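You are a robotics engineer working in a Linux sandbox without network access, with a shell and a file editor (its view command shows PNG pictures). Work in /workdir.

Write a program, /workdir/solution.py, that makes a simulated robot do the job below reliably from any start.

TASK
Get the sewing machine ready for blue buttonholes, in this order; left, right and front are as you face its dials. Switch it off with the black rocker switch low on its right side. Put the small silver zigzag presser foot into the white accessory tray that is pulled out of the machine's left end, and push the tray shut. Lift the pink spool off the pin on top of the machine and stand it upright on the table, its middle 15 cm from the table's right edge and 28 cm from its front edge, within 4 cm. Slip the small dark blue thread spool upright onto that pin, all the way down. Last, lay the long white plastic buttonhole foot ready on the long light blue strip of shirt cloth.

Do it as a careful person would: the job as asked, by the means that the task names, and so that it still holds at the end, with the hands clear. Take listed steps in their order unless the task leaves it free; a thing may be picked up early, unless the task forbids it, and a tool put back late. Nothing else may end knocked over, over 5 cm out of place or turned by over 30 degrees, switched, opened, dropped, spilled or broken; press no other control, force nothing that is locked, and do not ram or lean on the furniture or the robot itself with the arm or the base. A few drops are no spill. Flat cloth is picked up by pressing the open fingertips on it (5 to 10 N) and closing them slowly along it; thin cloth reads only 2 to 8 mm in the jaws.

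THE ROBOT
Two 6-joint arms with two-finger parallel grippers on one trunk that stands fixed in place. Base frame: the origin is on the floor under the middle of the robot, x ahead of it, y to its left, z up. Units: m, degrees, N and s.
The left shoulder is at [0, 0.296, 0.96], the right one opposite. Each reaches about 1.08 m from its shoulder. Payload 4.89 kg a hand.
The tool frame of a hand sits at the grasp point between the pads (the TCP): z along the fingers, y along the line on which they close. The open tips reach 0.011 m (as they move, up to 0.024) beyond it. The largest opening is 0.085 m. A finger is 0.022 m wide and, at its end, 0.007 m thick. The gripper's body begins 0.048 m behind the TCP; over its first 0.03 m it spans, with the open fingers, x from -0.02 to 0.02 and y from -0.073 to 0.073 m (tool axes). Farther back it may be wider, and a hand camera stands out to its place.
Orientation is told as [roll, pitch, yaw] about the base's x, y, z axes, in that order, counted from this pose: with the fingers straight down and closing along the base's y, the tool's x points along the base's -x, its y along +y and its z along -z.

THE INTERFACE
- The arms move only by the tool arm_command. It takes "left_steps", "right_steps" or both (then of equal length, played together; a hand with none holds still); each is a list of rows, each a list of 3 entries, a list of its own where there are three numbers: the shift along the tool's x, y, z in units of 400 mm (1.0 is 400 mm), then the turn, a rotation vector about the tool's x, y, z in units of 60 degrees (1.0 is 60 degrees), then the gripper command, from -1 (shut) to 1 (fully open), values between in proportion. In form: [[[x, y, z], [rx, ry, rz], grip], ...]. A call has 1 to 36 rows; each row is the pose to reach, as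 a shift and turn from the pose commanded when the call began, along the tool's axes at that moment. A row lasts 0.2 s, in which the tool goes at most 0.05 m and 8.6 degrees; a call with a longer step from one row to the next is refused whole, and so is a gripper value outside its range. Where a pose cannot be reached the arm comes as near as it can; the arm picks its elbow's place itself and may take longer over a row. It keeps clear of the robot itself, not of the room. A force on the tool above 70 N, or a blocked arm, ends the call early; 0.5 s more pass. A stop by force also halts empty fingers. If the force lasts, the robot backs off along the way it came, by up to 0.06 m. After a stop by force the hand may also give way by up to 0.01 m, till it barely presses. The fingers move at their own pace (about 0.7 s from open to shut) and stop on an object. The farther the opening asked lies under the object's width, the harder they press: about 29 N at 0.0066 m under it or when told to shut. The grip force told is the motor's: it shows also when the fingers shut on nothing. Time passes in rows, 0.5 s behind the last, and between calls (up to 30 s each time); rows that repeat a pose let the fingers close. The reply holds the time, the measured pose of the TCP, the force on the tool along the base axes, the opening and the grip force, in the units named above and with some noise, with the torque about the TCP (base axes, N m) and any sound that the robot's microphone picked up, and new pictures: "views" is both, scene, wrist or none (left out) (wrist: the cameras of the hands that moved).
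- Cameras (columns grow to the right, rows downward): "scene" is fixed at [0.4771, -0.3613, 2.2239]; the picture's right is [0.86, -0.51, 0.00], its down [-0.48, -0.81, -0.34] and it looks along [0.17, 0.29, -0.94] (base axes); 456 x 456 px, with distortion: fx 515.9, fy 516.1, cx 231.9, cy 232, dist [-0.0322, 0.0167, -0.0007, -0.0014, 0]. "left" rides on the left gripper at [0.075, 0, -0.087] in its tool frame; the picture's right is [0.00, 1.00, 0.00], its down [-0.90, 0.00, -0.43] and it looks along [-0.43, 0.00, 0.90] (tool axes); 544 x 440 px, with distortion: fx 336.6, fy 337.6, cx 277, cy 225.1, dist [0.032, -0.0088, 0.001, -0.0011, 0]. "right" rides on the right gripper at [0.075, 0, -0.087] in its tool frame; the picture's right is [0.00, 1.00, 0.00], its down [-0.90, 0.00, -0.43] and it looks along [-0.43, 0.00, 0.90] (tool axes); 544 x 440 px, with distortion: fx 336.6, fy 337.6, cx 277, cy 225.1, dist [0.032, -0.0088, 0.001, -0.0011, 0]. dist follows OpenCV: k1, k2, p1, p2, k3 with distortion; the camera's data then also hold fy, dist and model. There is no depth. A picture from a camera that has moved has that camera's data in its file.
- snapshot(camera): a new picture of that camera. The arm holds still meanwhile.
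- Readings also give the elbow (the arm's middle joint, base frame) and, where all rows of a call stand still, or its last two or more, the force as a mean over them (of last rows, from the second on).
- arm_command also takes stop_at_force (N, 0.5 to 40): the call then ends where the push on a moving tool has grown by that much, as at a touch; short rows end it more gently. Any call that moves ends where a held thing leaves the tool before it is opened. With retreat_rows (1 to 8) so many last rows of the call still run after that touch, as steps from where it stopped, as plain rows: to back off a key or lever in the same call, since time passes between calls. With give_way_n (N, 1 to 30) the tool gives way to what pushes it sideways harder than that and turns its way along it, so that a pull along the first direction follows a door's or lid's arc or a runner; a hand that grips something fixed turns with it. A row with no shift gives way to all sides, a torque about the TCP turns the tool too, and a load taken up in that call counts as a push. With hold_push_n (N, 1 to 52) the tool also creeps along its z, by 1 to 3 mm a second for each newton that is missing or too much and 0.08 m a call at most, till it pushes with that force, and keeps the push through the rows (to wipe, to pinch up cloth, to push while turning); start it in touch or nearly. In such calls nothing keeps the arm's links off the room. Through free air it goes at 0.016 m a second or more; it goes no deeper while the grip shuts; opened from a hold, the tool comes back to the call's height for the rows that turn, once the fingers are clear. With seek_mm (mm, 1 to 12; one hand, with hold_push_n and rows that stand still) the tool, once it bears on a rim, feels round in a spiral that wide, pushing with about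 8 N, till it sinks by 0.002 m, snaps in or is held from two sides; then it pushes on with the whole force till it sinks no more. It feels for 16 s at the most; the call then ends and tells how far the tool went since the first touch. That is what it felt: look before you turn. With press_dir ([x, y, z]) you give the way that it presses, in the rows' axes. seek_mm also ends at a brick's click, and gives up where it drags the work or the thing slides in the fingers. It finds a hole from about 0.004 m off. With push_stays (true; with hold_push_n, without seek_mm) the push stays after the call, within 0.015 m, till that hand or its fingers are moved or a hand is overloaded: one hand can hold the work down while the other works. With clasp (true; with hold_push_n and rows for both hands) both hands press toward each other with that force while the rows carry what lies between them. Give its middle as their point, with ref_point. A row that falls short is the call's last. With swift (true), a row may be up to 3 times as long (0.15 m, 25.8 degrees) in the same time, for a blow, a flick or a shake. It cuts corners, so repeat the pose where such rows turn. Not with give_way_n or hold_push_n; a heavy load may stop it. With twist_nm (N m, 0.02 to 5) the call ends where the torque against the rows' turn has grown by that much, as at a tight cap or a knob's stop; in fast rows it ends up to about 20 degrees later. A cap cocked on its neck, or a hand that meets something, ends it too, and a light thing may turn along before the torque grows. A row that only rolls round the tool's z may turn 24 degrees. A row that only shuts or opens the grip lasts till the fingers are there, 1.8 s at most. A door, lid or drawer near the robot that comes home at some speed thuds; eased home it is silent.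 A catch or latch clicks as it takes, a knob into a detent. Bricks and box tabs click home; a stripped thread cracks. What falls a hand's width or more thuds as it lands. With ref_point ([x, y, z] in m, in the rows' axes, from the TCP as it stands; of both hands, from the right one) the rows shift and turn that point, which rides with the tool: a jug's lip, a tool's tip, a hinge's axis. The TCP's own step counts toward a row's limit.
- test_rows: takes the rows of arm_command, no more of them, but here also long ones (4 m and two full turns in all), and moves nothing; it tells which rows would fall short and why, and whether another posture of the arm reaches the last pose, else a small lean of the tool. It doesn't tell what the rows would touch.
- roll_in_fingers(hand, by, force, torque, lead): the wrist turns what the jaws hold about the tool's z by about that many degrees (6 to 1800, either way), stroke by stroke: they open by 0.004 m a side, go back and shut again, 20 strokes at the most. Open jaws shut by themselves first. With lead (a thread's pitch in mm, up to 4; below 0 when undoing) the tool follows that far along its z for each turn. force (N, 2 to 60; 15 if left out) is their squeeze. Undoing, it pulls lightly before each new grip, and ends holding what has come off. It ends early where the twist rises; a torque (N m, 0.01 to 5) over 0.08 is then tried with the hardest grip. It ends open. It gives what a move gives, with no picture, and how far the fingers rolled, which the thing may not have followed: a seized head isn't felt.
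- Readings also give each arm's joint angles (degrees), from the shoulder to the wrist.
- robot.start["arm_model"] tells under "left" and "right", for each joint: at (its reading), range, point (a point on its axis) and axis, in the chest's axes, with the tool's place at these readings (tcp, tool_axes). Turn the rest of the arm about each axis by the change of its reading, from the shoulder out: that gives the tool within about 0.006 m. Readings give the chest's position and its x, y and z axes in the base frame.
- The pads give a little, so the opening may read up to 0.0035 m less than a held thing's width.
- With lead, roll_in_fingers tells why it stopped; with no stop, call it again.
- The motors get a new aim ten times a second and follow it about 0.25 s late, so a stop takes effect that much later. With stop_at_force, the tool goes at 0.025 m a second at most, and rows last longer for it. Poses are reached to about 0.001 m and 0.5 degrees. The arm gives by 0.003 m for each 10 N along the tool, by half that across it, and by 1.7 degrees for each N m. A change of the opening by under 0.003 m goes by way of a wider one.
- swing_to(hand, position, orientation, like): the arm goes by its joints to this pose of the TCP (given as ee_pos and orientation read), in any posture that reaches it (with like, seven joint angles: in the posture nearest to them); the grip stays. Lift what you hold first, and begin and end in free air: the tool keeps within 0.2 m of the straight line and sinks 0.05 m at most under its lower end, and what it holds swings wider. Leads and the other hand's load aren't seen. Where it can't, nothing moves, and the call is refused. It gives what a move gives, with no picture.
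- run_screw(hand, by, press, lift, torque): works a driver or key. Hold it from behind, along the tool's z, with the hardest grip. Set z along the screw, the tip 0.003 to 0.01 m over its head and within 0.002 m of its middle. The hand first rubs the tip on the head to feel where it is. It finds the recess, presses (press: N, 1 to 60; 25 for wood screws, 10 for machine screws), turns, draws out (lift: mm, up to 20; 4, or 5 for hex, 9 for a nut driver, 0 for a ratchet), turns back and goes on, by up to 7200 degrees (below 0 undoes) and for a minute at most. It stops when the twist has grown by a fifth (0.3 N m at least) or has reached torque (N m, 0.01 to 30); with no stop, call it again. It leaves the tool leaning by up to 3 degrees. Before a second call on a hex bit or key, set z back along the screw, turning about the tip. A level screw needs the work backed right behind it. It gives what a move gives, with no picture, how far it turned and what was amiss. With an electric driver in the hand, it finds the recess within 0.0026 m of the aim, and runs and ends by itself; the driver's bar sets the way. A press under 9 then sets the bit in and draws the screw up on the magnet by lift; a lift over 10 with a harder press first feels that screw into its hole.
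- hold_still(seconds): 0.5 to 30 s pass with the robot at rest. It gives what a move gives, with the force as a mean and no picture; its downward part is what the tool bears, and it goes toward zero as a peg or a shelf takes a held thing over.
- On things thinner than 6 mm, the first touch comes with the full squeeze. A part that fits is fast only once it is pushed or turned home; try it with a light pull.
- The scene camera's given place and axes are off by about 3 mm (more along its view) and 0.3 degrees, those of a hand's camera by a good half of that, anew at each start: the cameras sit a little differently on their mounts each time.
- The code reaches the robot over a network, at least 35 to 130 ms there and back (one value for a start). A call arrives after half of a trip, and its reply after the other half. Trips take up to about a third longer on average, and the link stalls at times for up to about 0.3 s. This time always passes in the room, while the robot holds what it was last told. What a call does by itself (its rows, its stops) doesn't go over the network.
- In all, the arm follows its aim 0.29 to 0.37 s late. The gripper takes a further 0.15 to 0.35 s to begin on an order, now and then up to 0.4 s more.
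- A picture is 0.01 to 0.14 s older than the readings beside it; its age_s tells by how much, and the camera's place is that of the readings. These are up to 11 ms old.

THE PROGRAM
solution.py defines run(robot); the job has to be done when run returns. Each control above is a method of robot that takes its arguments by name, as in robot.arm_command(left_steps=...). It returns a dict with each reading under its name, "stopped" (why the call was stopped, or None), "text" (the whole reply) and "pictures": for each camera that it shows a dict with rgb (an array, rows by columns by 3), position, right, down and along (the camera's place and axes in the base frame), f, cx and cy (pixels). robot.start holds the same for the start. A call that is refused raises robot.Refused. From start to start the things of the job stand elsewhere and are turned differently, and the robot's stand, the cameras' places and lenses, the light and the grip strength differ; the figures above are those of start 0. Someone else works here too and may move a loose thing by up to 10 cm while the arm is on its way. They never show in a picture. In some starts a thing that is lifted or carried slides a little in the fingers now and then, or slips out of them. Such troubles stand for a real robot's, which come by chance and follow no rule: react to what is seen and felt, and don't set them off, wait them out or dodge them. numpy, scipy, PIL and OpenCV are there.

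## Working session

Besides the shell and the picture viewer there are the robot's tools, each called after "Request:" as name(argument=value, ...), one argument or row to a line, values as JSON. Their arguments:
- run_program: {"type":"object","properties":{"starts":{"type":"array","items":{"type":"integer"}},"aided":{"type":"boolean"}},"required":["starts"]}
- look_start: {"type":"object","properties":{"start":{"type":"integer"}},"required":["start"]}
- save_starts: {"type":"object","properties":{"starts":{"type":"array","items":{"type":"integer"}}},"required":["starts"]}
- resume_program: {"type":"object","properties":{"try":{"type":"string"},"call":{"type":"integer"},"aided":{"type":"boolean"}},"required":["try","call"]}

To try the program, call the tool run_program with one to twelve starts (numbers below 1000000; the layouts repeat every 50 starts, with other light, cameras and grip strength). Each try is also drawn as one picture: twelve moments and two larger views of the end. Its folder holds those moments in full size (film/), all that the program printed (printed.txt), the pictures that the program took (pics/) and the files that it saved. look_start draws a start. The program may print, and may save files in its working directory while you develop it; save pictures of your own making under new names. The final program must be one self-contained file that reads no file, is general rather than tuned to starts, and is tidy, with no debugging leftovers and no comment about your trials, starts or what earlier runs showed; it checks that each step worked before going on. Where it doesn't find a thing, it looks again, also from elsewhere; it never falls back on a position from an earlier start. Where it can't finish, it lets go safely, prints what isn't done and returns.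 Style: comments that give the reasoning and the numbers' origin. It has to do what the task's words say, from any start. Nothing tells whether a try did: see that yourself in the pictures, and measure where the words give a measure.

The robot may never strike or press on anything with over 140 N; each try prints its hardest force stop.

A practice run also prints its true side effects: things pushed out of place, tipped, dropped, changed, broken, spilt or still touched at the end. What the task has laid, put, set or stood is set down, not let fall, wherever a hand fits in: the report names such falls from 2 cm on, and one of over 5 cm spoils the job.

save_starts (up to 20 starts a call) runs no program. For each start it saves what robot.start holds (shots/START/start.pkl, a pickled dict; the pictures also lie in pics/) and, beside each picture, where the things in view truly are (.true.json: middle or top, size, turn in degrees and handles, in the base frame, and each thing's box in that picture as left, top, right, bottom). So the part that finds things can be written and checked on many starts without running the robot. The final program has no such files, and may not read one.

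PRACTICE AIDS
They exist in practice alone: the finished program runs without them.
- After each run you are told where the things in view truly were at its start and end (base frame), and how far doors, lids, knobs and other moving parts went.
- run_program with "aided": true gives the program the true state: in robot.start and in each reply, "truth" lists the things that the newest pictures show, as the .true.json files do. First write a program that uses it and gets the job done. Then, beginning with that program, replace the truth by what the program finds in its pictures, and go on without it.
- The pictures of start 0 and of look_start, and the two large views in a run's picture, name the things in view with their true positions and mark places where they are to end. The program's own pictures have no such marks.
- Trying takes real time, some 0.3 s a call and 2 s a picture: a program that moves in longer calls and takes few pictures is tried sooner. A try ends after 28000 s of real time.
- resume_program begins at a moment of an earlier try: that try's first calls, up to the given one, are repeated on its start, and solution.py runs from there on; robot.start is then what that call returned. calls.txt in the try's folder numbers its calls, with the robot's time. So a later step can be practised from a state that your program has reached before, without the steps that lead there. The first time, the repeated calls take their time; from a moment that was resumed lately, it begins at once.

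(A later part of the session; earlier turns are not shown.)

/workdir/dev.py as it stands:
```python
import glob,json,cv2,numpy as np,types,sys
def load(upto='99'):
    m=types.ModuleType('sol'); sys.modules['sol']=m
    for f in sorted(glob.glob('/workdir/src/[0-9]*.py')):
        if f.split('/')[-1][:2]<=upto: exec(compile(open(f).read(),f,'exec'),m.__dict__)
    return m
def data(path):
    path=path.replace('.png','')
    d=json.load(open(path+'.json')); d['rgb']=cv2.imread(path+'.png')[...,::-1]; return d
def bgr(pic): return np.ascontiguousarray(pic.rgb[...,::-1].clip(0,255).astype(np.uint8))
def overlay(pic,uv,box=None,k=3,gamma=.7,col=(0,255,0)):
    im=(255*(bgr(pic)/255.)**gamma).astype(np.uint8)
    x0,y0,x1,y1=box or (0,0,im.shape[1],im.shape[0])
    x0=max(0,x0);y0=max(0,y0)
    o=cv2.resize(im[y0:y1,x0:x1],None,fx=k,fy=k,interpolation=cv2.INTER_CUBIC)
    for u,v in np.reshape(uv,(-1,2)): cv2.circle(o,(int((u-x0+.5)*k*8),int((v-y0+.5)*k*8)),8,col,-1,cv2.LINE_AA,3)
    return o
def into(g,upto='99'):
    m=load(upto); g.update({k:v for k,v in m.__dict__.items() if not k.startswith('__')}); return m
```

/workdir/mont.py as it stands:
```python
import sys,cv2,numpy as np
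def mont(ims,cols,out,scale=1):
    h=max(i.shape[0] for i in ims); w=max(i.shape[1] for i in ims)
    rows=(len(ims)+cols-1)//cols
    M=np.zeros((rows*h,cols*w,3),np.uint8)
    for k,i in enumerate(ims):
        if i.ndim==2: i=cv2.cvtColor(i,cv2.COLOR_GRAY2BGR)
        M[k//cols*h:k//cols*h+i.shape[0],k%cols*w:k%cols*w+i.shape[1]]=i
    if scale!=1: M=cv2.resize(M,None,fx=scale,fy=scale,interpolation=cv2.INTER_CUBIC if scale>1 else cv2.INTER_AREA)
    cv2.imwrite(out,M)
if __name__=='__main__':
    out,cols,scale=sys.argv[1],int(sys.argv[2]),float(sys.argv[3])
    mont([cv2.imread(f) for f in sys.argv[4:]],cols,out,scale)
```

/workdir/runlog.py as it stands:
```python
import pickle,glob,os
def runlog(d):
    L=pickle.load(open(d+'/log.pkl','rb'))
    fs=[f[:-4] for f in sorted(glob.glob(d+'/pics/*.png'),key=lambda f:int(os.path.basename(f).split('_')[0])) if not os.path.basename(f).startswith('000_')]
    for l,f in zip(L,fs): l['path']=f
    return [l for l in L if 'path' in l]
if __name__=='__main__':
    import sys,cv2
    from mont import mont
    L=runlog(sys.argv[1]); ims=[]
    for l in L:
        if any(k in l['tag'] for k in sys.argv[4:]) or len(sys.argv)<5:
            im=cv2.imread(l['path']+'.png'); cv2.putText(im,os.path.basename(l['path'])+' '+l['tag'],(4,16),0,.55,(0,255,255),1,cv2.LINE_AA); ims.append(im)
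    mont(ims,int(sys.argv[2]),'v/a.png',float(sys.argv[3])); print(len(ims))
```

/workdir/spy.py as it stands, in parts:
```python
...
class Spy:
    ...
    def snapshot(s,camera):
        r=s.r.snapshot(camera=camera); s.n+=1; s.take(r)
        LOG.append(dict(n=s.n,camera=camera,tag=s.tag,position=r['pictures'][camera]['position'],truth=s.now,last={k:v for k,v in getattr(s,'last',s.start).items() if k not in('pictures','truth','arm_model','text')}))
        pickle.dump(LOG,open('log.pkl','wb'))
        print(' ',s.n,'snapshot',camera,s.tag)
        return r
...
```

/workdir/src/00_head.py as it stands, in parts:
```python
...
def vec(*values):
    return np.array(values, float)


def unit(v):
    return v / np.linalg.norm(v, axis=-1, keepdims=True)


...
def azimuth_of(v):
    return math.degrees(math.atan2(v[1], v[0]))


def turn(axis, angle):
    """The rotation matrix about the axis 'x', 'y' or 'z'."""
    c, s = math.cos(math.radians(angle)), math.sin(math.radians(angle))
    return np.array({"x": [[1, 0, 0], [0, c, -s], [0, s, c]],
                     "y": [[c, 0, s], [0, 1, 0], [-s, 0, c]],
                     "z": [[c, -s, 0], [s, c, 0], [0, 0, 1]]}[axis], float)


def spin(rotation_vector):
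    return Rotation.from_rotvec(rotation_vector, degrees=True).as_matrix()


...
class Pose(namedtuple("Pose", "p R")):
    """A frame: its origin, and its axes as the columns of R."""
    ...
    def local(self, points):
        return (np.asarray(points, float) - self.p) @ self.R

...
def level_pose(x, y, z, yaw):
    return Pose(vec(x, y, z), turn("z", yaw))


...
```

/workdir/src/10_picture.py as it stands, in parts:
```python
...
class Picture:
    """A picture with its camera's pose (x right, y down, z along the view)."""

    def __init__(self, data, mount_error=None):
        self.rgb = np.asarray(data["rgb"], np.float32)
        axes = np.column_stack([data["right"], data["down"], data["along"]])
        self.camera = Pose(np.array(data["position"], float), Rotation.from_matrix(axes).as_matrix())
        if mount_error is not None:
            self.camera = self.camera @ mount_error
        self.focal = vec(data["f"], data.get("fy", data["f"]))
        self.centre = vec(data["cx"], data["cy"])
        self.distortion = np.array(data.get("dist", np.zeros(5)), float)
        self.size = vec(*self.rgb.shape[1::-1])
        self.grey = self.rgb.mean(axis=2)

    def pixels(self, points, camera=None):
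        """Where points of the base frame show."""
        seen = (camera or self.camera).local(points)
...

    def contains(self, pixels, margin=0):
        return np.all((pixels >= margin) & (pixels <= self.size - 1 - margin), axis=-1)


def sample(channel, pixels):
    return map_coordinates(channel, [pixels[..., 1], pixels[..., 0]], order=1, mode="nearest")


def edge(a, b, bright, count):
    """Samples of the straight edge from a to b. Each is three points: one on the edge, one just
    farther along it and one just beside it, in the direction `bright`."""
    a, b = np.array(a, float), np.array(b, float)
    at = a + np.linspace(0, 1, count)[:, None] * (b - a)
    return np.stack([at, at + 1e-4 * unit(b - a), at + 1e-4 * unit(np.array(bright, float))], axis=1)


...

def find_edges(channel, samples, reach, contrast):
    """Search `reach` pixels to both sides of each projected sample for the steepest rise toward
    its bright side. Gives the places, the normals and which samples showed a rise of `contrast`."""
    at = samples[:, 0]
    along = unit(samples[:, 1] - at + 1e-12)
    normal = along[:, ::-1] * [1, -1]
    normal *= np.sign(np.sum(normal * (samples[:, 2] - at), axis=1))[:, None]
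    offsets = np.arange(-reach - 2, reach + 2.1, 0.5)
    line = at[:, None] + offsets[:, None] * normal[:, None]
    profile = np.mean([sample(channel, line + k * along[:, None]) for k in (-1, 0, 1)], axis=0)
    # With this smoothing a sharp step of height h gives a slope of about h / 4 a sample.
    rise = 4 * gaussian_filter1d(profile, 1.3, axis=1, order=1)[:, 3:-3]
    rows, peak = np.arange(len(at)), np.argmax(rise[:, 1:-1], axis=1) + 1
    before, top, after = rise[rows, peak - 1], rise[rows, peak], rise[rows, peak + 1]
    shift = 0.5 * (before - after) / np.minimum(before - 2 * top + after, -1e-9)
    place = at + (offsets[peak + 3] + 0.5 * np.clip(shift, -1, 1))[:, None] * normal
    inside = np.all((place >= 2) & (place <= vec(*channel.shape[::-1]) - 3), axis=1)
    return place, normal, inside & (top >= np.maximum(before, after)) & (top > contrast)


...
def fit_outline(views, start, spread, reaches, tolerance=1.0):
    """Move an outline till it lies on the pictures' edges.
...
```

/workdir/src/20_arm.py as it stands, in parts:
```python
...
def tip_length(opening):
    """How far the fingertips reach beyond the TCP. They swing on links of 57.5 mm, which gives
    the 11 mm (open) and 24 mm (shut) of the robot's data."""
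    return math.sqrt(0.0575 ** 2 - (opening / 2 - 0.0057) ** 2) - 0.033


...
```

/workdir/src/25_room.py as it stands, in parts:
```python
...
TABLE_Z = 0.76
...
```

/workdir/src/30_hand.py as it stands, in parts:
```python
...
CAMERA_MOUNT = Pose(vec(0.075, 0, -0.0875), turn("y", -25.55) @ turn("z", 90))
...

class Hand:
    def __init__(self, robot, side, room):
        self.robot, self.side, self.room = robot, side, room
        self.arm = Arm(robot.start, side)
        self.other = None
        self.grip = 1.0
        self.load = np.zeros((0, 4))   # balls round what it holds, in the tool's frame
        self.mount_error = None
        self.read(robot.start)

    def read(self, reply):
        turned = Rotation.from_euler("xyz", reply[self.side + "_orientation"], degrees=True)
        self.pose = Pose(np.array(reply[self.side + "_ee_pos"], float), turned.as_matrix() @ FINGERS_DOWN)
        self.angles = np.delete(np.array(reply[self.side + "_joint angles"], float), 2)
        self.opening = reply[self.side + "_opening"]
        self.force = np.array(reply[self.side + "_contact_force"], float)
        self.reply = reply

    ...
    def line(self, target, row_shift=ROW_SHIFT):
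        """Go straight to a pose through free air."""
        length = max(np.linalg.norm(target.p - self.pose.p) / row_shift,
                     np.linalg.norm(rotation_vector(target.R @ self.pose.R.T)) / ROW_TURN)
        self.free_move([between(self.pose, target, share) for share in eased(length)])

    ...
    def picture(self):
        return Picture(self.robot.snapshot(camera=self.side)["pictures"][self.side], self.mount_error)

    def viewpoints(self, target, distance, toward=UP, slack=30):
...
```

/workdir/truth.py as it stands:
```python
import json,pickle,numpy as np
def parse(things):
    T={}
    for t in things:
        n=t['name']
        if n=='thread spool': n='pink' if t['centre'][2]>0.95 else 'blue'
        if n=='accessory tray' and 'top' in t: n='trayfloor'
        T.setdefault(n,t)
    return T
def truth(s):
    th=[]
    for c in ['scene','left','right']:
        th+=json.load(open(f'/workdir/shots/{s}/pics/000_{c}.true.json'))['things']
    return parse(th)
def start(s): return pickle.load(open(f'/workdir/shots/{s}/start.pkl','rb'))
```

View /workdir/v/a.png

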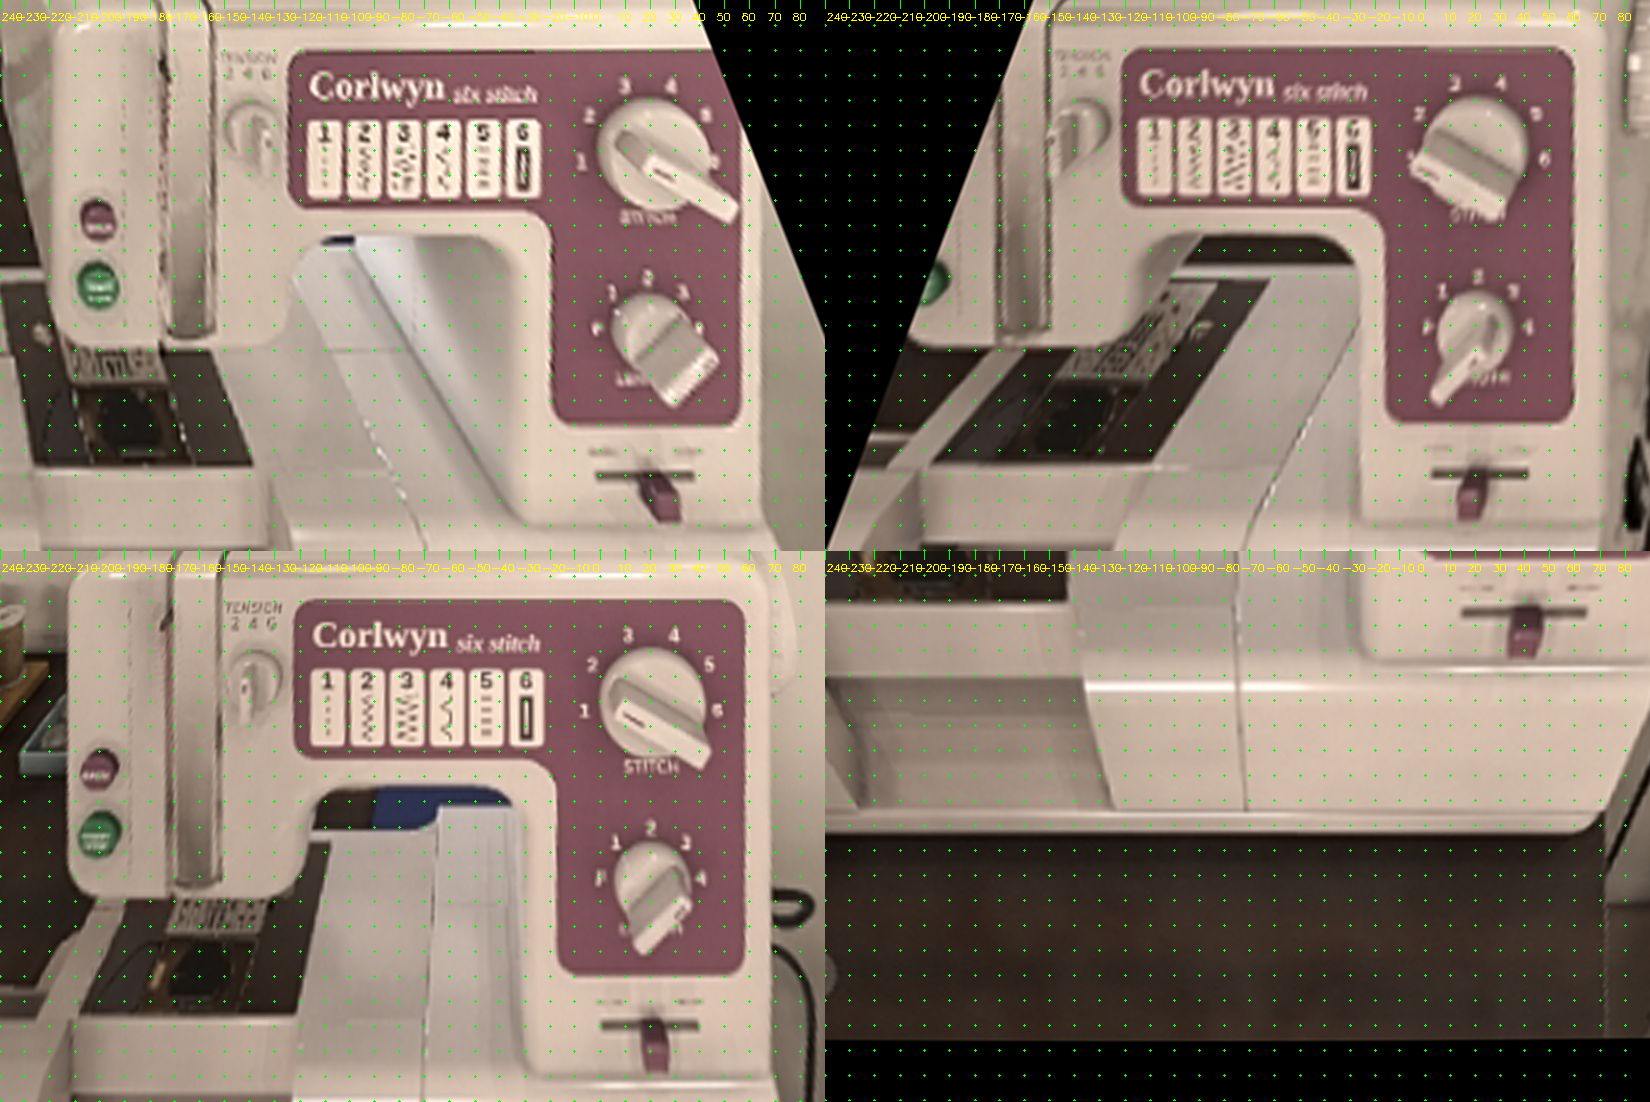

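```bash
cd /workdir && cat > src/40_machine.py <<'E'
# ---------------------------------------------------------------------------------------------
# Seeing the hand camera's mount, the machine and the table
# ---------------------------------------------------------------------------------------------

def finger_edges():
    """Edges of the wide open fingers in the tool's frame, measured in the hand cameras' pictures."""
    edges = []
    for s in (-1, 1):
        edges += [edge((-0.011, s * 0.04274, -0.025), (-0.011, s * 0.04274, 0.004), (0, -s, 0), 10),
                  edge((-0.011, s * 0.0435, -0.0262), (-0.011, s * 0.0455, -0.0262), (0, 0, -1), 4),
                  edge((0.011, s * 0.0447, -0.0264), (0.011, s * 0.0477, -0.0264), (0, 0, 1), 4),
                  edge((0.011, s * 0.0441, -0.025), (0.011, s * 0.0441, 0.004), (0, s, 0), 10),
                  edge((0.011, s * 0.04926, -0.025), (0.011, s * 0.04926, -0.001), (0, -s, 0), 10),
                  edge((-0.006, s * 0.0427, 0.011), (0.005, s * 0.0427, 0.011), (0, -s, 0), 6),
                  edge((0.009, s * 0.0433, 0.0104), (0.009, s * 0.0445, 0.0104), (0, 0, 1), 4)]
    return np.concatenate(edges)


def find_mount_error(picture):
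    """How the camera sits off its given place (by up to 4 mm), told by where the open fingers show."""
    edges = finger_edges()

    def error(values):
        return Pose(values[:3], spin(values[3:]))

    def outline(values):
        return picture.pixels(edges, CAMERA_MOUNT @ error(values))

    # The fingers are about 0.1 m from the camera, where 4 mm make 14 pixels.
    shifts = [vec(x, y, 0, 0, 0, 0) for x, y in itertools.product(np.arange(-0.0048, 0.005, 0.0006), repeat=2)]
    start = max(shifts, key=lambda values: step_across(picture.shade, outline(values), 1.5).clip(max=2).sum())
    fit = fit_outline([(picture.shade, 0.5, outline)], start, [0.001, 0.001, 0.002, 0.15, 0.15, 0.15], [5, 3, 2], 0.6)
    return error(fit.values) if fit.support > 0.6 else None


# The purple L round the dials, and the foot of the base plate, in the machine's frame.
PANEL_X = -0.0805
PANEL_EDGES = np.concatenate([
    edge((PANEL_X, 0.115, 1.04), (PANEL_X, -0.05, 1.04), (0, 0, 1), 24),
    edge((PANEL_X, 0.122, 0.985), (PANEL_X, 0.122, 1.032), (0, 1, 0), 10),
    edge((PANEL_X, 0.115, 0.977), (PANEL_X, 0.032, 0.977), (0, 0, -1), 12),
    edge((PANEL_X, 0.018, 0.898), (PANEL_X, 0.018, 0.963), (0, 1, 0), 12),
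    edge((PANEL_X, 0.01, 0.8905), (PANEL_X, -0.05, 0.8905), (0, 0, -1), 10),
    edge((PANEL_X, -0.058, 0.898), (PANEL_X, -0.058, 1.032), (0, -1, 0), 22)])
PLATE_EDGE = edge((-0.095, -0.05, 0.768), (-0.095, 0.27, 0.768), (1, 0, 1), 30)


def find_machine(pictures):
    """The machine's frame, from pictures that show its front."""
    # Search all that the arms could reach for purple just inside the L and white just outside it.
    # The white dials and lettering inside begin 6 mm from its edge.
    at, outward = PANEL_EDGES[::2, 0], unit(PANEL_EDGES[::2, 2] - PANEL_EDGES[::2, 0])
    probes = np.stack([at - 0.003 * outward, at + 0.01 * outward])
    places = np.array(list(itertools.product(np.arange(0.55, 1.2, 0.006), np.arange(-0.5, 0.5, 0.006), [0])))
    purples = [cv2.GaussianBlur(picture.purple().astype(np.float32), (0, 0), 1.5) for picture in pictures]
    best = (0, None)
    for yaw in range(-24, 25, 8):
        points = places[:, None, None] + probes @ turn("z", yaw).T
        score = 0
        for picture, purple in zip(pictures, purples):
            found = nearest(purple, picture.pixels(points)).mean(axis=2)
            score = score + found[:, 0] - found[:, 1]
        if score.max() > best[0]:
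            best = (score.max(), level_pose(*places[score.argmax()], yaw))
    return fit_machine(pictures, best[1], [8, 5, 3, 2]) if best[0] > 0.25 else None


def fit_machine(pictures, guess, reaches):
    edges = np.vstack([PANEL_EDGES, PLATE_EDGE])

    def frame(values):
        return level_pose(values[0], values[1], 0, values[2])

    views = []
    for picture in pictures:
        shown = edges[picture.shows(guess(edges[:, 0]))]
        if len(shown):
            views.append((picture.shade, 0.8, lambda values, p=picture, e=shown: p.pixels(frame(values)(e))))
    fit = fit_outline(views, [*guess.p[:2], guess.yaw], [0.01, 0.01, 5], reaches)
    return frame(fit.values) if fit.support > 0.6 else None
E
python3 - <<'E'
s=open('/workdir/src/10_picture.py').read()
s=s.replace('''    def __init__(self, data, mount_error=None):
        self.rgb''','''    def __init__(self, data, mount_error=None, opening=None):
        self.rgb''')
s=s.replace('''        self.grey = self.rgb.mean(axis=2)
''','''        self.grey = self.rgb.mean(axis=2)
        self.shade = np.sqrt(self.grey)   # the grain is about even in this, and dark edges count more
        self.free = np.ones(self.grey.shape, np.uint8)   # 0 where the own hand is in the way
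''').replace("def __init__(self, data, mount_error=None, opening=None)","def __init__(self, data, mount_error=None)")
s=s.replace('''    def contains(self, pixels, margin=0):
        return np.all((pixels >= margin) & (pixels <= self.size - 1 - margin), axis=-1)

''','''    def hide(self, points):
        """Mark what lies behind the hull of these points of the tool's frame as not shown."""
        cv2.fillConvexPoly(self.free, cv2.convexHull(np.int32(self.pixels(points, CAMERA_MOUNT @ self.mount_error))), 0)

    def shows(self, points):
        return nearest(self.free, self.pixels(points)) > 0

    def ratio(self, a, b):
        """The logarithm of the ratio of two colour channels (0 red, 1 green, 2 blue). It does not
        change with the brightness, and a colour cast only shifts it."""
        smooth = cv2.GaussianBlur(self.rgb, (0, 0), 0.8) + 6   # the 6 quiets the grain in black
        return np.log(smooth[..., a] / smooth[..., b])

    def purple(self):
        """The panel reads about 0.5 in red and 0.1 in blue over green; wood is as red but lacks the
        blue, and the machine's white stays under 0.2 in both."""
        red, blue = self.ratio(0, 1), self.ratio(2, 1)
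        return (red + blue > 0.3) & (red > 0.15) & (blue > -0.12)


def nearest(channel, pixels):
    """The channel's values at these pixels; 0 outside the picture."""
    column, row = np.rint(pixels[..., 0]).astype(int), np.rint(pixels[..., 1]).astype(int)
    inside = (column >= 0) & (column < channel.shape[1]) & (row >= 0) & (row < channel.shape[0])
    return channel[row * inside, column * inside] * inside

''')
s=s.replace('''        if mount_error is not None:
            self.camera = self.camera @ mount_error
''','''        self.mount_error = mount_error or Pose(np.zeros(3), np.eye(3))
        self.camera = self.camera @ self.mount_error
''')
s=s.replace('''def find_edges(channel, samples, reach, contrast):
    """Search `reach` pixels to both sides of each projected sample for the steepest rise toward
    its bright side. Gives the places, the normals and which samples showed a rise of `contrast`."""
    at = samples[:, 0]
    along = unit(samples[:, 1] - at + 1e-12)
    normal = along[:, ::-1] * [1, -1]
    normal *= np.sign(np.sum(normal * (samples[:, 2] - at), axis=1))[:, None]
''','''def directions(samples):
    """The places of projected edge samples, and unit vectors along them and to their bright side."""
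    at = samples[:, 0]
    along = unit(samples[:, 1] - at + 1e-12)
    normal = along[:, ::-1] * [1, -1]
    return at, along, normal * np.sign(np.sum(normal * (samples[:, 2] - at), axis=1))[:, None]


def step_across(channel, samples, width):
    """How much brighter it is `width` pixels to the bright side of each sample than to the other."""
    at, _, normal = directions(samples)
    return sample(channel, at + width * normal) - sample(channel, at - width * normal)


def find_edges(channel, samples, reach, contrast):
    """Search `reach` pixels to both sides of each projected sample for the steepest rise toward
    its bright side. Gives the places, the normals and which samples showed a rise of `contrast`."""
    at, along, normal = directions(samples)
''')
open('/workdir/src/10_picture.py','w').write(s)
s=open('/workdir/src/30_hand.py').read()
s=s.replace('''        return Picture(self.robot.snapshot(camera=self.side)["pictures"][self.side], self.mount_error)
''','''        picture = Picture(self.robot.snapshot(camera=self.side)["pictures"][self.side], self.mount_error)
        hide_fingers(picture, self.opening)
        return picture
''')
s=s.replace('''class Hand:
''','''def hide_fingers(picture, opening):
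    """Each finger shows as its pad and, below that in the picture, its links."""
    tip, half = tip_length(opening), opening / 2
    for s in (-1, 1):
        picture.hide([(x, s * (half + y), tip + z) for x in (-0.012, 0.012)
                      for y, z in ((-0.001, 0.001), (0.008, 0.001), (-0.001, -0.039), (0.012, -0.025), (0.02, -0.039))])
        picture.hide([(x, s * (half + y), tip + z) for x in (-0.02, 0.02)
                      for y, z in ((0, -0.037), (0.033, -0.04), (0.05, -0.07), (-0.02, -0.075))])


class Hand:
''')
open('/workdir/src/30_hand.py','w').write(s)
E
cat > sets.py <<'E'
# picture sets with calibration and truth
import os,pickle,glob
from dev import *
import sys
from truth import *
from runlog import runlog
S=into(globals())
_c=pickle.load(open('calib.pkl','rb')) if os.path.exists('calib.pkl') else {}
def calib(path):
    if path not in _c:
        e=find_mount_error(Picture(data(path))); _c[path]=None if e is None else (e.p,e.R); pickle.dump(_c,open('calib.pkl','wb'))
    return None if _c[path] is None else Pose(*_c[path])
def pic(path,cal=None,opening=.085):
    p=Picture(data(path),calib(cal or path)); hide_fingers(p,opening); p.path=path; return p
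def shot(s,h): return pic(f'shots/{s}/pics/000_{h}')
def machine(s): return level_pose(*(np.array(truth(s%50)['table right end']['top'])-[-.185,.116,.76]),0)
def runpics(run,*tags):
    L=runlog('runs/'+run); first={}
    out=[]
    for l in L:
        first.setdefault(l['camera'],l['path'])
        if not tags or any(t in l['tag'] for t in tags):
            p=pic(l['path'],first[l['camera']],l['last'][l['camera']+'_opening']); p.log=l; out.append(p)
    return out
E
cat > t6.py <<'E'
from sets import *
from mont import mont
import time
print([ (s,h) for s in range(60) for h in('left','right') if calib(f'shots/{s}/pics/000_{h}') is None])
P=runpics('006_start6','first','machine','low zigzag','held zig','pink low')
ims=[]
for p in P:
    im=bgr(p); im[p.free==0]//=2; im[p.free==0,1]+=60; im[p.purple()]=(255,0,255); ims.append(im)
for s in (0,11,19,22,36,38):
    p=shot(s,'right'); im=bgr(p); im[p.purple()]=(255,0,255); ims.append(im)
mont(ims,4,'v/a.png',.8)
t=time.time(); M=find_machine(P[:2]); print(M.p,M.yaw,time.time()-t)
E
python3 t6.py
```

```text
[(5, 'left'), (38, 'left'), (39, 'left')]Traceback (most recent call last):
  File "/workdir/t6.py", line 12, in <module>
    t=time.time(); M=find_machine(P[:2]); print(M.p,M.yaw,time.time()-t)
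                                                ^^^
AttributeError: 'NoneType' object has no attribute 'p'
```

View /workdir/v/a.png

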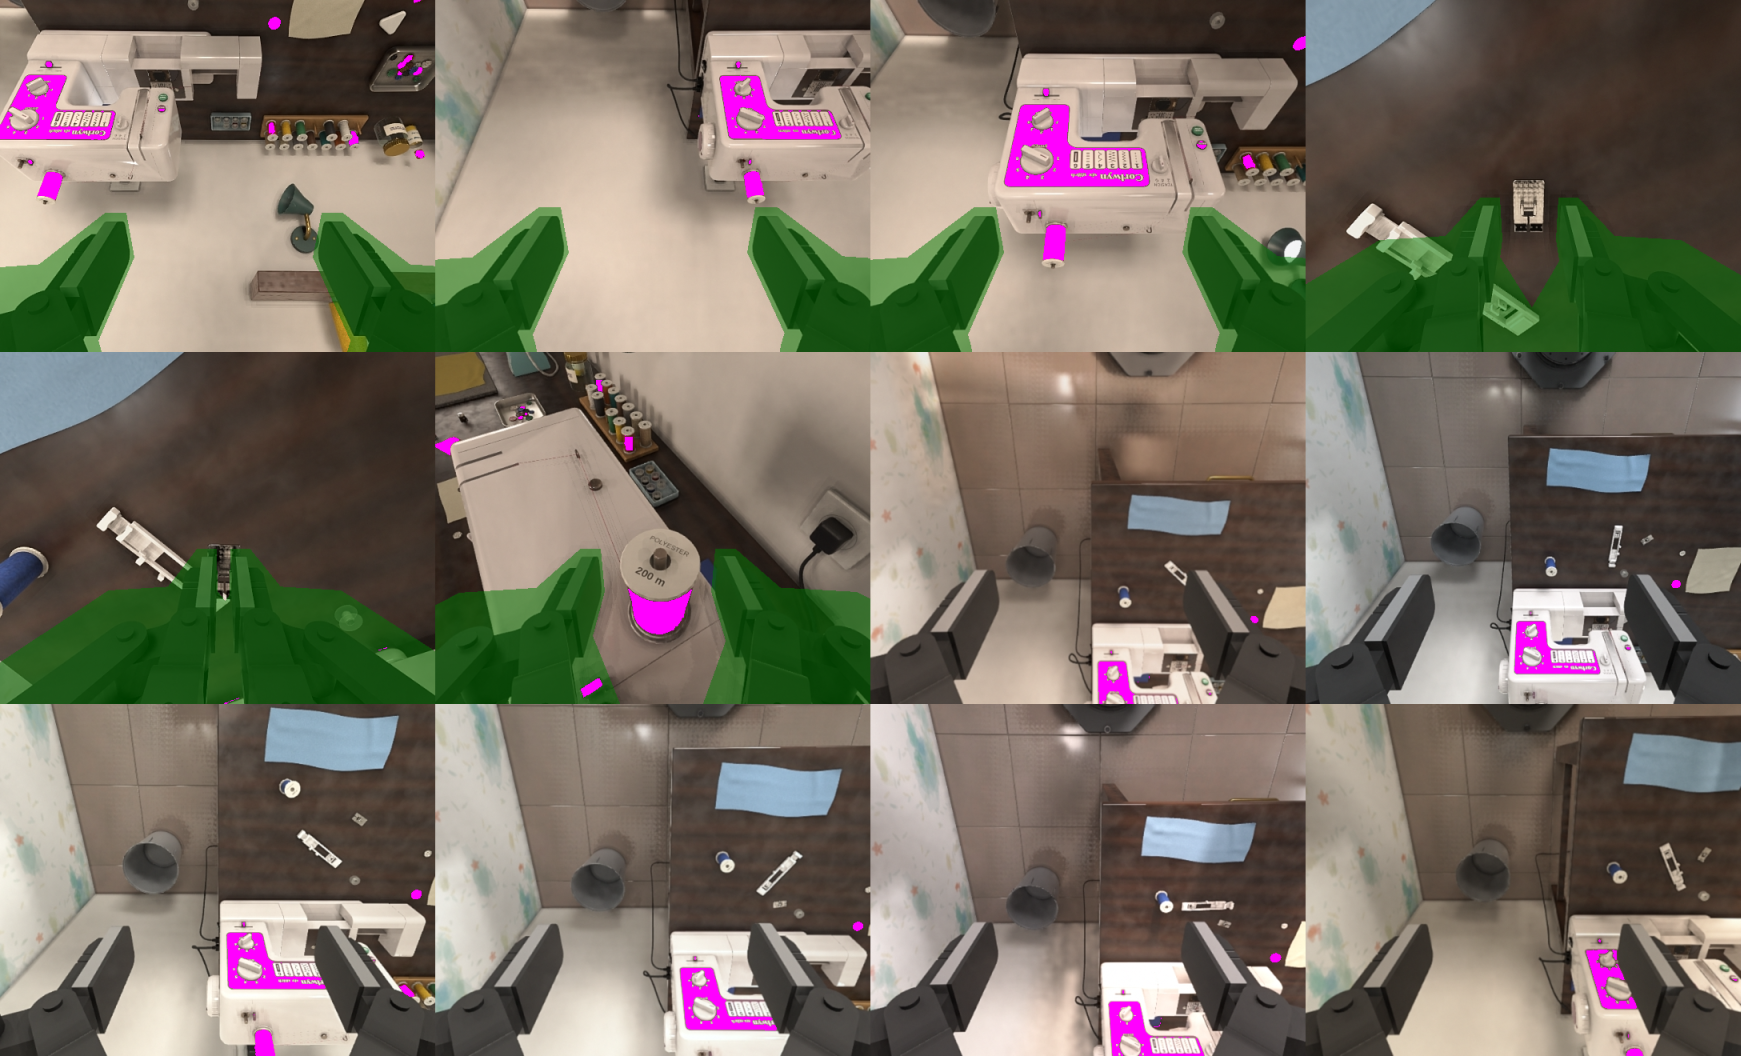

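```bash
cd /workdir && python3 - <<'E'
s=open('/workdir/src/30_hand.py').read()
s=s.replace("((-0.001, 0.001), (0.008, 0.001), (-0.001, -0.039), (0.012, -0.025), (0.02, -0.039))","((-0.0005, 0.0005), (0.007, 0.0005), (-0.0005, -0.039), (0.012, -0.025), (0.018, -0.039))")
s=s.replace("""        picture.hide([(x, s * (half + y), tip + z) for x in (-0.02, 0.02)
                      for y, z in ((0, -0.037), (0.033, -0.04), (0.05, -0.07), (-0.02, -0.075))])""","""        picture.hide([(x, s * (half + y), tip + z) for x in (-0.015, 0.02)
                      for y, z in ((0.001, -0.039), (0.031, -0.044), (0.05, -0.075), (0, -0.075))])""")
open('/workdir/src/30_hand.py','w').write(s)
E
cat > learn.py <<'E'
from sets import *
def learn(edges,views,reach=3,contrast=.8,chan=lambda p:p.shade):
    """edges: list of sample arrays; views: (picture, frame)"""
    for k,e in enumerate(edges):
        d=unit(e[0,1]-e[0,0]); b=unit(e[0,2]-e[0,0]); c=np.cross(d,b); A=[];r=[]; n=0
        for p,F in views:
            sh=e[p.shows(F(e[:,0]))]
            if len(sh)<3: continue
            uv=p.pixels(F(sh)); pl,nm,ok=find_edges(chan(p),uv,reach,contrast); n+=len(sh)
            J=np.stack([np.sum((p.pixels(F(sh[:,0]+1e-3*v))-uv[:,0])*nm,1) for v in(b,c)],1)
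            A+=list(J[ok]); r+=list(np.sum((pl-uv[:,0])*nm,1)[ok])
        if len(r)<5: print(k,'unseen'); continue
        A=np.array(A);r=np.array(r)
        x=least_squares(lambda x:np.r_[A@x-r,.05*x],[0,0],loss='cauchy',f_scale=.4).x
        off=(x[0]*b+x[1]*c)*1e-3
        print(k,'n',n,'seen',len(r),'start',(e[0,0]+off).round(4),'off mm',(off*1e3).round(2),'mad px',np.median(np.abs(A@x-r)).round(2),'cond',np.linalg.svd(A/np.sqrt(len(A)))[1].round(2))
def split(E,counts): return np.split(E,np.cumsum(counts)[:-1])
if __name__=='__main__':
    V=[(shot(s,h),machine(s)) for s in range(60) for h in('left','right')]
    V+=[(p,machine(6)) for p in runpics('006_start6','first','machine','table','corner')]*5
    learn(split(PANEL_EDGES,[24,10,12,12,10,22])+[PLATE_EDGE],V)
E
python3 learn.py
```

```text
0 n 1701 seen 1638 start [-0.0835  0.115   1.0411] off mm [-3.03  0.    1.11] mad px 0.42 cond [0.79 0.04]
1 n 862 seen 841 start [-0.0809  0.1235  0.985 ] off mm [-0.43  1.5   0.  ] mad px 0.27 cond [0.65 0.26]
2 n 1230 seen 1219 start [-0.0813  0.115   0.975 ] off mm [-0.79  0.   -2.01] mad px 0.36 cond [0.69 0.05]
3 n 1244 seen 1241 start [-0.0806  0.0174  0.898 ] off mm [-0.11 -0.57  0.  ] mad px 0.31 cond [0.57 0.21]
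4 n 983 seen 983 start [-0.0808  0.01    0.8875] off mm [-0.32  0.   -2.99] mad px 0.38 cond [0.6  0.05]
5 n 1772 seen 1749 start [-0.0811 -0.0583  0.898 ] off mm [-0.64 -0.35  0.  ] mad px 0.32 cond [0.62 0.22]
6 n 3803 seen 3452 start [-0.0865 -0.05    0.7599] off mm [ 8.45  0.   -8.1 ] mad px 0.35 cond [0.51 0.04]
```

```bash
cd /workdir && cat > t6.py <<'E'
from learn import *
V=[(p,machine(6)) for p in runpics('006_start6','first','machine','table','corner','switch')]
V+=[(pic(f[:-4],'runs/006_start6/pics/'+('002_left' if 'left' in f else '005_right')),machine(6)) for f in sorted(glob.glob('runs/005_start6/pics/0*t.png'))]
V=V*3+[(shot(s,h),machine(s)) for s in range(0,60,4) for h in('left','right')]
learn(split(PANEL_EDGES,[24,10,12,12,10,22])+[PLATE_EDGE],V)
E
python3 t6.py
```

```text
0 n 917 seen 893 start [-0.081   0.115   1.0395] off mm [-0.51  0.   -0.52] mad px 0.26 cond [1.23 0.19]
1 n 413 seen 408 start [-0.0811  0.1235  0.985 ] off mm [-0.61  1.53  0.  ] mad px 0.22 cond [0.76 0.39]
2 n 540 seen 540 start [-0.0818  0.115   0.9757] off mm [-1.33  0.   -1.25] mad px 0.28 cond [0.76 0.14]
3 n 577 seen 541 start [-0.0813  0.0174  0.898 ] off mm [-0.78 -0.58  0.  ] mad px 0.25 cond [0.65 0.41]
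4 n 573 seen 513 start [-0.0808  0.01    0.8875] off mm [-0.28  0.   -2.99] mad px 0.25 cond [0.77 0.31]
5 n 981 seen 966 start [-0.0809 -0.0585  0.898 ] off mm [-0.43 -0.54  0.  ] mad px 0.19 cond [0.69 0.52]
6 n 2543 seen 1421 start [-0.0935 -0.05    0.7714] off mm [1.47 0.   3.37] mad px 0.54 cond [0.6  0.17]
```

```bash
cd /workdir && python3 - <<'E'
s=open('/workdir/src/40_machine.py').read()
a=s.index('# The purple L round'); b=s.index('def find_machine')
s=s[:a]+'''# The outline of the purple L round the dials, in the machine's frame.
PANEL_X = -0.081
PANEL_EDGES = np.concatenate([
    edge((PANEL_X, 0.115, 1.0395), (PANEL_X, -0.05, 1.0395), (0, 0, 1), 24),
    edge((PANEL_X, 0.1235, 0.985), (PANEL_X, 0.1235, 1.031), (0, 1, 0), 10),
    edge((PANEL_X, 0.115, 0.9755), (PANEL_X, 0.032, 0.9755), (0, 0, -1), 12),
    edge((PANEL_X, 0.0174, 0.897), (PANEL_X, 0.0174, 0.962), (0, 1, 0), 12),
    edge((PANEL_X, 0.009, 0.8876), (PANEL_X, -0.05, 0.8876), (0, 0, -1), 10),
    edge((PANEL_X, -0.0585, 0.897), (PANEL_X, -0.0585, 1.031), (0, -1, 0), 22)])


'''+s[b:]
s=s.replace('''    edges = np.vstack([PANEL_EDGES, PLATE_EDGE])

''','').replace("shown = edges[picture.shows(guess(edges[:, 0]))]","shown = PANEL_EDGES[picture.shows(guess(PANEL_EDGES[:, 0]))]")
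s=s.replace("return frame(fit.values) if fit.support > 0.6 else None","print(fit)\n    return frame(fit.values) if fit.support > 0.6 else None")
open('/workdir/src/40_machine.py','w').write(s)
E
cat > t6.py <<'E'
from sets import *
import time
P=runpics('006_start6','first','machine')
for ps in (P[:2],P[:1],P[1:2],P[2:],P):
    t=time.time(); M=find_machine(ps); print(M and (M.p.round(4),M.yaw),time.time()-t)
for s in range(0,20):
    M=find_machine([shot(s,h) for h in('left','right')]); print(s,M and (((M.p-machine(s).p)*1000).round(1),round(M.yaw,2)))
E
python3 t6.py
```

```text
Fit(values=array([ 0.77014224, -0.02589105,  0.08633453]), support=np.float64(0.9886363636363636))
(array([ 0.7701, -0.0259,  0.    ]), 0.08633452898341937) 4.130157947540283
Fit(values=array([ 0.76920335, -0.02483199,  0.0466243 ]), support=np.float64(0.9767441860465116))
(array([ 0.7692, -0.0248,  0.    ]), 0.04662430309684731) 2.098048210144043
Fit(values=array([ 0.77052995, -0.02562888,  0.24928203]), support=np.float64(1.0))
(array([ 0.7705, -0.0256,  0.    ]), 0.24928202678211595) 1.9965128898620605
Fit(values=array([ 0.77015967, -0.02602412,  0.10695121]), support=np.float64(1.0))
(array([ 0.7702, -0.026 ,  0.    ]), 0.10695120613054922) 2.2639198303222656
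Fit(values=array([ 0.77012783, -0.0259621 ,  0.09949701]), support=np.float64(0.9924812030075187))
(array([ 0.7701, -0.026 ,  0.    ]), 0.0994970079679074) 5.373513221740723
Fit(values=array([ 1.02192399, -0.17637678,  0.78191088]), support=np.float64(0.8947368421052632))
0 (array([ 1.9, -0.4,  0. ]), 0.78)
Fit(values=array([ 0.87080765, -0.02490357,  0.38647641]), support=np.float64(0.8617886178861789))
1 (array([0.8, 1.1, 0. ]), 0.39)
Fit(values=array([0.81868464, 0.0250272 , 0.18867132]), support=np.float64(1.0))
2 (array([-1.3,  1. ,  0. ]), 0.19)
Fit(values=array([0.92080662, 0.12445402, 0.45602363]), support=np.float64(1.0))
3 (array([0.8, 0.5, 0. ]), 0.46)
Fit(values=array([ 0.81977645, -0.02510219,  0.38498839]), support=np.float64(1.0))
4 (array([-0.2,  0.9,  0. ]), 0.38)
Fit(values=array([0.821828  , 0.0251729 , 0.08971979]), support=np.float64(0.9056603773584906))
5 (array([1.8, 1.2, 0. ]), 0.09)
Fit(values=array([ 0.76986775, -0.02706495, -0.18381948]), support=np.float64(0.9754098360655737))
6 (array([-0.1, -1.1,  0. ]), -0.18)
Fit(values=array([ 0.86975286, -0.02536622,  0.16345215]), support=np.float64(0.6866666666666666))
7 (array([-0.2,  0.6,  0. ]), 0.16)
Fit(values=array([ 0.86936551, -0.02326307,  1.92068391]), support=np.float64(0.6585365853658537))
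8 (array([-0.6,  2.7,  0. ]), 1.92)
Fit(values=array([ 1.01630416, -0.17516184,  0.48694506]), support=np.float64(0.8289473684210527))
9 (array([-3.7,  0.8,  0. ]), 0.49)
Fit(values=array([ 0.77144067, -0.0249818 ,  0.60608102]), support=np.float64(1.0))
10 (array([1.4, 1. , 0. ]), 0.61)
Fit(values=array([ 0.86831319, -0.12543086,  0.05462841]), support=np.float64(1.0))
11 (array([-1.7,  0.6,  0. ]), 0.05)
Fit(values=array([ 0.77010501, -0.0245153 ,  0.10488013]), support=np.float64(1.0))
12 (array([0.1, 1.5, 0. ]), 0.1)
Fit(values=array([0.92104282, 0.02728267, 0.97012391]), support=np.float64(0.9864864864864865))
13 (array([1. , 3.3, 0. ]), 0.97)
Fit(values=array([ 0.76936557, -0.02422938,  0.54439716]), support=np.float64(1.0))
14 (array([-0.6,  1.8,  0. ]), 0.54)
Fit(values=array([ 0.86946129, -0.02539344,  0.2021528 ]), support=np.float64(1.0))
15 (array([-0.5,  0.6,  0. ]), 0.2)
Fit(values=array([ 0.92357585, -0.07417835,  3.29804302]), support=np.float64(0.6067415730337079))
16 (array([3.6, 1.8, 0. ]), 3.3)
Fit(values=array([ 0.87009739, -0.0265585 , -0.12669361]), support=np.float64(0.8333333333333334))
17 (array([ 0.1, -0.6,  0. ]), -0.13)
Fit(values=array([ 0.96809139, -0.02534953,  0.83754601]), support=np.float64(1.0))
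18 (array([-1.9,  0.7,  0. ]), 0.84)
Fit(values=array([ 0.76845383, -0.12588886,  0.07935375]), support=np.float64(1.0))
19 (array([-1.5,  0.1,  0. ]), 0.08)
```

```bash
cd /workdir && sed -i '/^    print(fit)$/d' src/40_machine.py && cat >> src/40_machine.py <<'E'


def find_table(pictures, machine):
    """The table's frame, from pictures taken at different places over it.

    An edge is a straight step in brightness that falls on the same line at the table's height in
    two pictures; the floor's joints and shadows lie deeper and do not."""
    def strongest(axis, offsets, spans):
        best = (0.0, None)
        for yaw in np.arange(-4, 4.1, 0.5):
            frame = machine @ level_pose(0, 0, TABLE_Z, yaw)
            points = frame(offsets[:, None, None] * np.eye(3)[axis] + spans[:, None] * np.eye(3)[1 - axis])
            steps = []
            for picture in pictures:
                shade = np.ma.array(sample(picture.shade, picture.pixels(points)), mask=~picture.shows(points))
                step = shade[4:] - shade[:-4]
                # The median passes over the cloth and whatever else lies along a part of the line.
                steps.append(np.abs(np.ma.median(step, axis=1).filled(0)) * (step.count(axis=1) > len(spans) / 2))
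            second = np.sort(steps, axis=0)[-2]
            if second.max() > best[0]:
                best = (second.max(), frame.R[:, axis], frame(offsets[second.argmax() + 2] * np.eye(3)[axis]))
        return best

    # The machine stands at the table's back and near its right end.
    front = strongest(0, np.arange(-0.7, -0.25, 0.001), np.arange(-0.05, 0.5, 0.01))
    right = strongest(1, np.arange(-0.3, 0.0, 0.001), np.arange(-0.45, -0.12, 0.006))
    print(front[0].round(2),right[0].round(2),end=' ')
    if min(front[0], right[0]) < 0.3:
        return None
    x, y = np.linalg.solve([front[1][:2], right[1][:2]], [front[1] @ front[2], right[1] @ right[2]])
    return level_pose(x, y, 0, azimuth_of(front[1]))
E
cat > t6.py <<'E'
from sets import *
import time
P=runpics('006_start6','corner','table','find zig')
t=time.time(); T=find_table(P[:2],machine(6)); print(machine(6).local(T.p),T.yaw,time.time()-t)
for s in range(0,60):
    M=machine(s); T=find_table([shot(s,h) for h in('left','right')],M); print(s,T and (((M.local(T.p)+[.515,.074,0])*1000).round(0),round(T.yaw,2)))
E
python3 t6.py
```

```text
0.25 1.99 Traceback (most recent call last):
  File "/workdir/t6.py", line 4, in <module>
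    t=time.time(); T=find_table(P[:2],machine(6)); print(machine(6).local(T.p),T.yaw,time.time()-t)
                                                                          ^^^
AttributeError: 'NoneType' object has no attribute 'p'
```

```bash
cd /workdir && python3 - <<'E'
s=open('/workdir/src/40_machine.py').read()
s=s.replace('''    def strongest(axis''','''    bare = [picture.free & ~cv2.dilate(np.uint8(picture.light_blue()), np.ones((9, 9))) for picture in pictures]

    def strongest(axis''')
s=s.replace('''            for picture in pictures:
                shade = np.ma.array(sample(picture.shade, picture.pixels(points)), mask=~picture.shows(points))
''','''            for picture, usable in zip(pictures, bare):
                pixels = picture.pixels(points)
                shade = np.ma.array(sample(picture.shade, pixels), mask=nearest(usable, pixels) == 0)
''')
s=s.replace("# The median passes over the cloth and whatever else lies along a part of the line.","# The median passes over whatever lies along a part of the line; 18 cm of it must show.")
s=s.replace("(step.count(axis=1) > len(spans) / 2)","(step.count(axis=1) >= 18)").replace("np.arange(-0.45, -0.12, 0.006)","np.arange(-0.45, -0.1, 0.01)")
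open('/workdir/src/40_machine.py','w').write(s)
s=open('/workdir/src/10_picture.py').read()
s=s.replace('''        return (red + blue > 0.3) & (red > 0.15) & (blue > -0.12)
''','''        return (red + blue > 0.3) & (red > 0.15) & (blue > -0.12)

    def light_blue(self):
        """The shirt cloth reads 0.2 to 0.6 in blue over red, and is bright."""
        return (self.ratio(2, 0) > 0.17) & (self.ratio(2, 1) < 0.33) & (self.rgb[..., 1] > 85)
''')
open('/workdir/src/10_picture.py','w').write(s)
E
python3 t6.py 2>&1 | paste - - | cut -c1-200; cat > t7.py <<'E'
from sets import *
# colour statistics of cloth, table, thread
rows=[]
for s in range(60):
  for h in('left','right'):
    p=shot(s,h); T=truth(s%50); M=machine(s)
    def st(P):
        P=np.array(P); ok=p.shows(P)
        if ok.mean()<.5: return [np.nan]*4
        uv=p.pixels(P[ok]); return [np.median(sample(c,uv)) for c in(p.ratio(2,0),p.ratio(2,1),p.ratio(0,1),p.rgb[...,1])]
    c=np.array(T['shirt placket strip']['centre']); b=np.array(T['blue']['centre']); d=unit((p.camera.p-b)*[1,1,0])
    rows.append([st([c+[x,y,0] for x in(-.02,0,.02) for y in np.arange(-.1,.1,.02)]),st(M([[x,y,.76] for x in np.arange(-.5,-.12,.02) for y in np.arange(-.05,.4,.02)])),
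      st([b+.013*d+[0,0,z] for z in(-.018,-.012,-.006)]) if np.hypot(*(p.camera.p-b)[:2])>.12 else [np.nan]*4, st([b+[.009*np.cos(a),.009*np.sin(a),.027] for a in range(7)]), st(M([[-.081,y,1.036] for y in np.arange(-.05,.1,.02)]))])
rows=np.array(rows)
for k,n in enumerate(('cloth','table','blue','flange','panel')): print(n,'\n',np.nanpercentile(rows[:,k],[0,5,50,95,100],axis=0).T.round(2))
print('cloth-table',np.nanpercentile(rows[:,0,:3]-rows[:,1,:3],[0,5,50,95,100],axis=0).T.round(2),np.nanpercentile(rows[:,0,3]/rows[:,1,3],[0,5,50,95,100]),np.nanpercentile(rows[:,3,3]/rows[:,1,3],[0,5,50,95,100]))
E
python3 t7.py
```

```text
1.91 2.07 [-0.51334339 -0.07748266  0.        ] 0.5 0.5834078788757324	0.7 0.09 0 None
2.01 1.0 1 (array([-0.,  0.,  0.]), 0.5)	0.2 0.69 2 None
1.76 0.62 3 (array([-7., -2.,  0.]), 0.0)	1.01 1.53 4 (array([ 3., -1.,  0.]), 1.0)
1.34 1.2 5 (array([-4., -1.,  0.]), 0.0)	0.53 1.31 6 (array([-4., -2.,  0.]), -0.5)
0.92 0.58 7 (array([-8.,  4.,  0.]), 0.0)	0.81 1.42 8 (array([ 2., -1.,  0.]), 1.0)
1.32 0.09 9 None	0.17 0.92 10 None
2.02 1.64 11 (array([-3.,  0.,  0.]), 0.0)	1.66 0.89 12 (array([-3.,  4.,  0.]), 0.0)
1.14 0.92 13 (array([-8., -1.,  0.]), 0.5)	0.16 0.46 14 None
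2.0 0.82 15 (array([-7., -3.,  0.]), 0.0)	1.14 1.42 16 (array([4., 1., 0.]), 1.0)
1.35 0.52 17 (array([ 2., -1.,  0.]), 1.0)	0.79 0.97 18 (array([-8., -1.,  0.]), -0.5)
0.17 1.01 19 None	0.21 1.78 20 None
1.19 0.43 21 (array([-6.,  3.,  0.]), 0.5)	1.21 1.71 22 (array([-2.,  1.,  0.]), 0.0)
1.06 1.83 23 (array([-8., -1.,  0.]), 0.0)	0.54 0.61 24 (array([-2., -2.,  0.]), 0.5)
1.07 0.07 25 None	Traceback (most recent call last):
  File "/workdir/t6.py", line 6, in <module>	    M=machine(s); T=find_table([shot(s,h) for h in('left','right')],M); print(s,T and (((M.local(T.p)+[.515,.074,0])*1000).round(0),round(T.yaw,2)))
                    ~~~~~~~~~~^^^^^^^^^^^^^^^^^^^^^^^^^^^^^^^^^^^^^^^^	  File "/workdir/src/40_machine.py", line 107, in find_table
    print(front[0].round(2),right[0].round(2),end=' ')	          ^^^^^^^^^^^^^^
AttributeError: 'float' object has no attribute 'round'	
cloth 
 [[ 9.0000e-02  1.6000e-01  2.6000e-01  3.8000e-01  4.6000e-01]
 [ 0.0000e+00  5.0000e-02  1.0000e-01  1.6000e-01  2.0000e-01]
 [-2.7000e-01 -2.2000e-01 -1.6000e-01 -1.0000e-01 -5.0000e-02]
 [ 1.2704e+02  1.3456e+02  1.5703e+02  2.0351e+02  2.4201e+02]]
table 
 [[-5.000e-01 -4.300e-01 -3.200e-01 -1.900e-01 -1.100e-01]
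 [-2.500e-01 -1.900e-01 -1.300e-01 -7.000e-02 -3.000e-02]
 [ 7.000e-02  1.200e-01  1.900e-01  2.400e-01  2.900e-01]
 [ 3.720e+01  4.474e+01  5.638e+01  7.678e+01  9.006e+01]]
blue 
 [[ 8.0000e-02  1.9000e-01  5.5000e-01  7.3000e-01  9.2000e-01]
 [ 8.0000e-02  1.6000e-01  3.8000e-01  4.8000e-01  5.6000e-01]
 [-3.6000e-01 -2.5000e-01 -1.5000e-01 -2.0000e-02  0.0000e+00]
 [ 4.3760e+01  5.3160e+01  6.5810e+01  9.6990e+01  1.3228e+02]]
flange 
 [[-3.1000e-01 -2.4000e-01 -1.5000e-01 -2.0000e-02  1.0000e-02]
 [-2.0000e-01 -1.5000e-01 -9.0000e-02 -3.0000e-02 -0.0000e+00]
 [-3.0000e-02  0.0000e+00  5.0000e-02  1.1000e-01  1.3000e-01]
 [ 1.5853e+02  1.7405e+02  2.0883e+02  2.5406e+02  2.5500e+02]]
panel 
 [[-4.6000e-01 -3.7000e-01 -2.6000e-01 -9.0000e-02 -7.0000e-02]
 [-3.0000e-02  0.0000e+00  6.0000e-02  1.5000e-01  2.1000e-01]
 [ 9.0000e-02  1.8000e-01  3.2000e-01  4.0000e-01  4.3000e-01]
 [ 7.8700e+01  8.4930e+01  9.7880e+01  1.5062e+02  2.2204e+02]]
cloth-table [[ 0.5   0.54  0.58  0.61  0.65]
 [ 0.17  0.22  0.24  0.25  0.26]
 [-0.39 -0.36 -0.34 -0.32 -0.31]] [2.26244367 2.50095598 2.81837851 3.21380521 3.67276928] [2.83152973 3.2868311  3.70109334 4.18726493 5.10627188]
```

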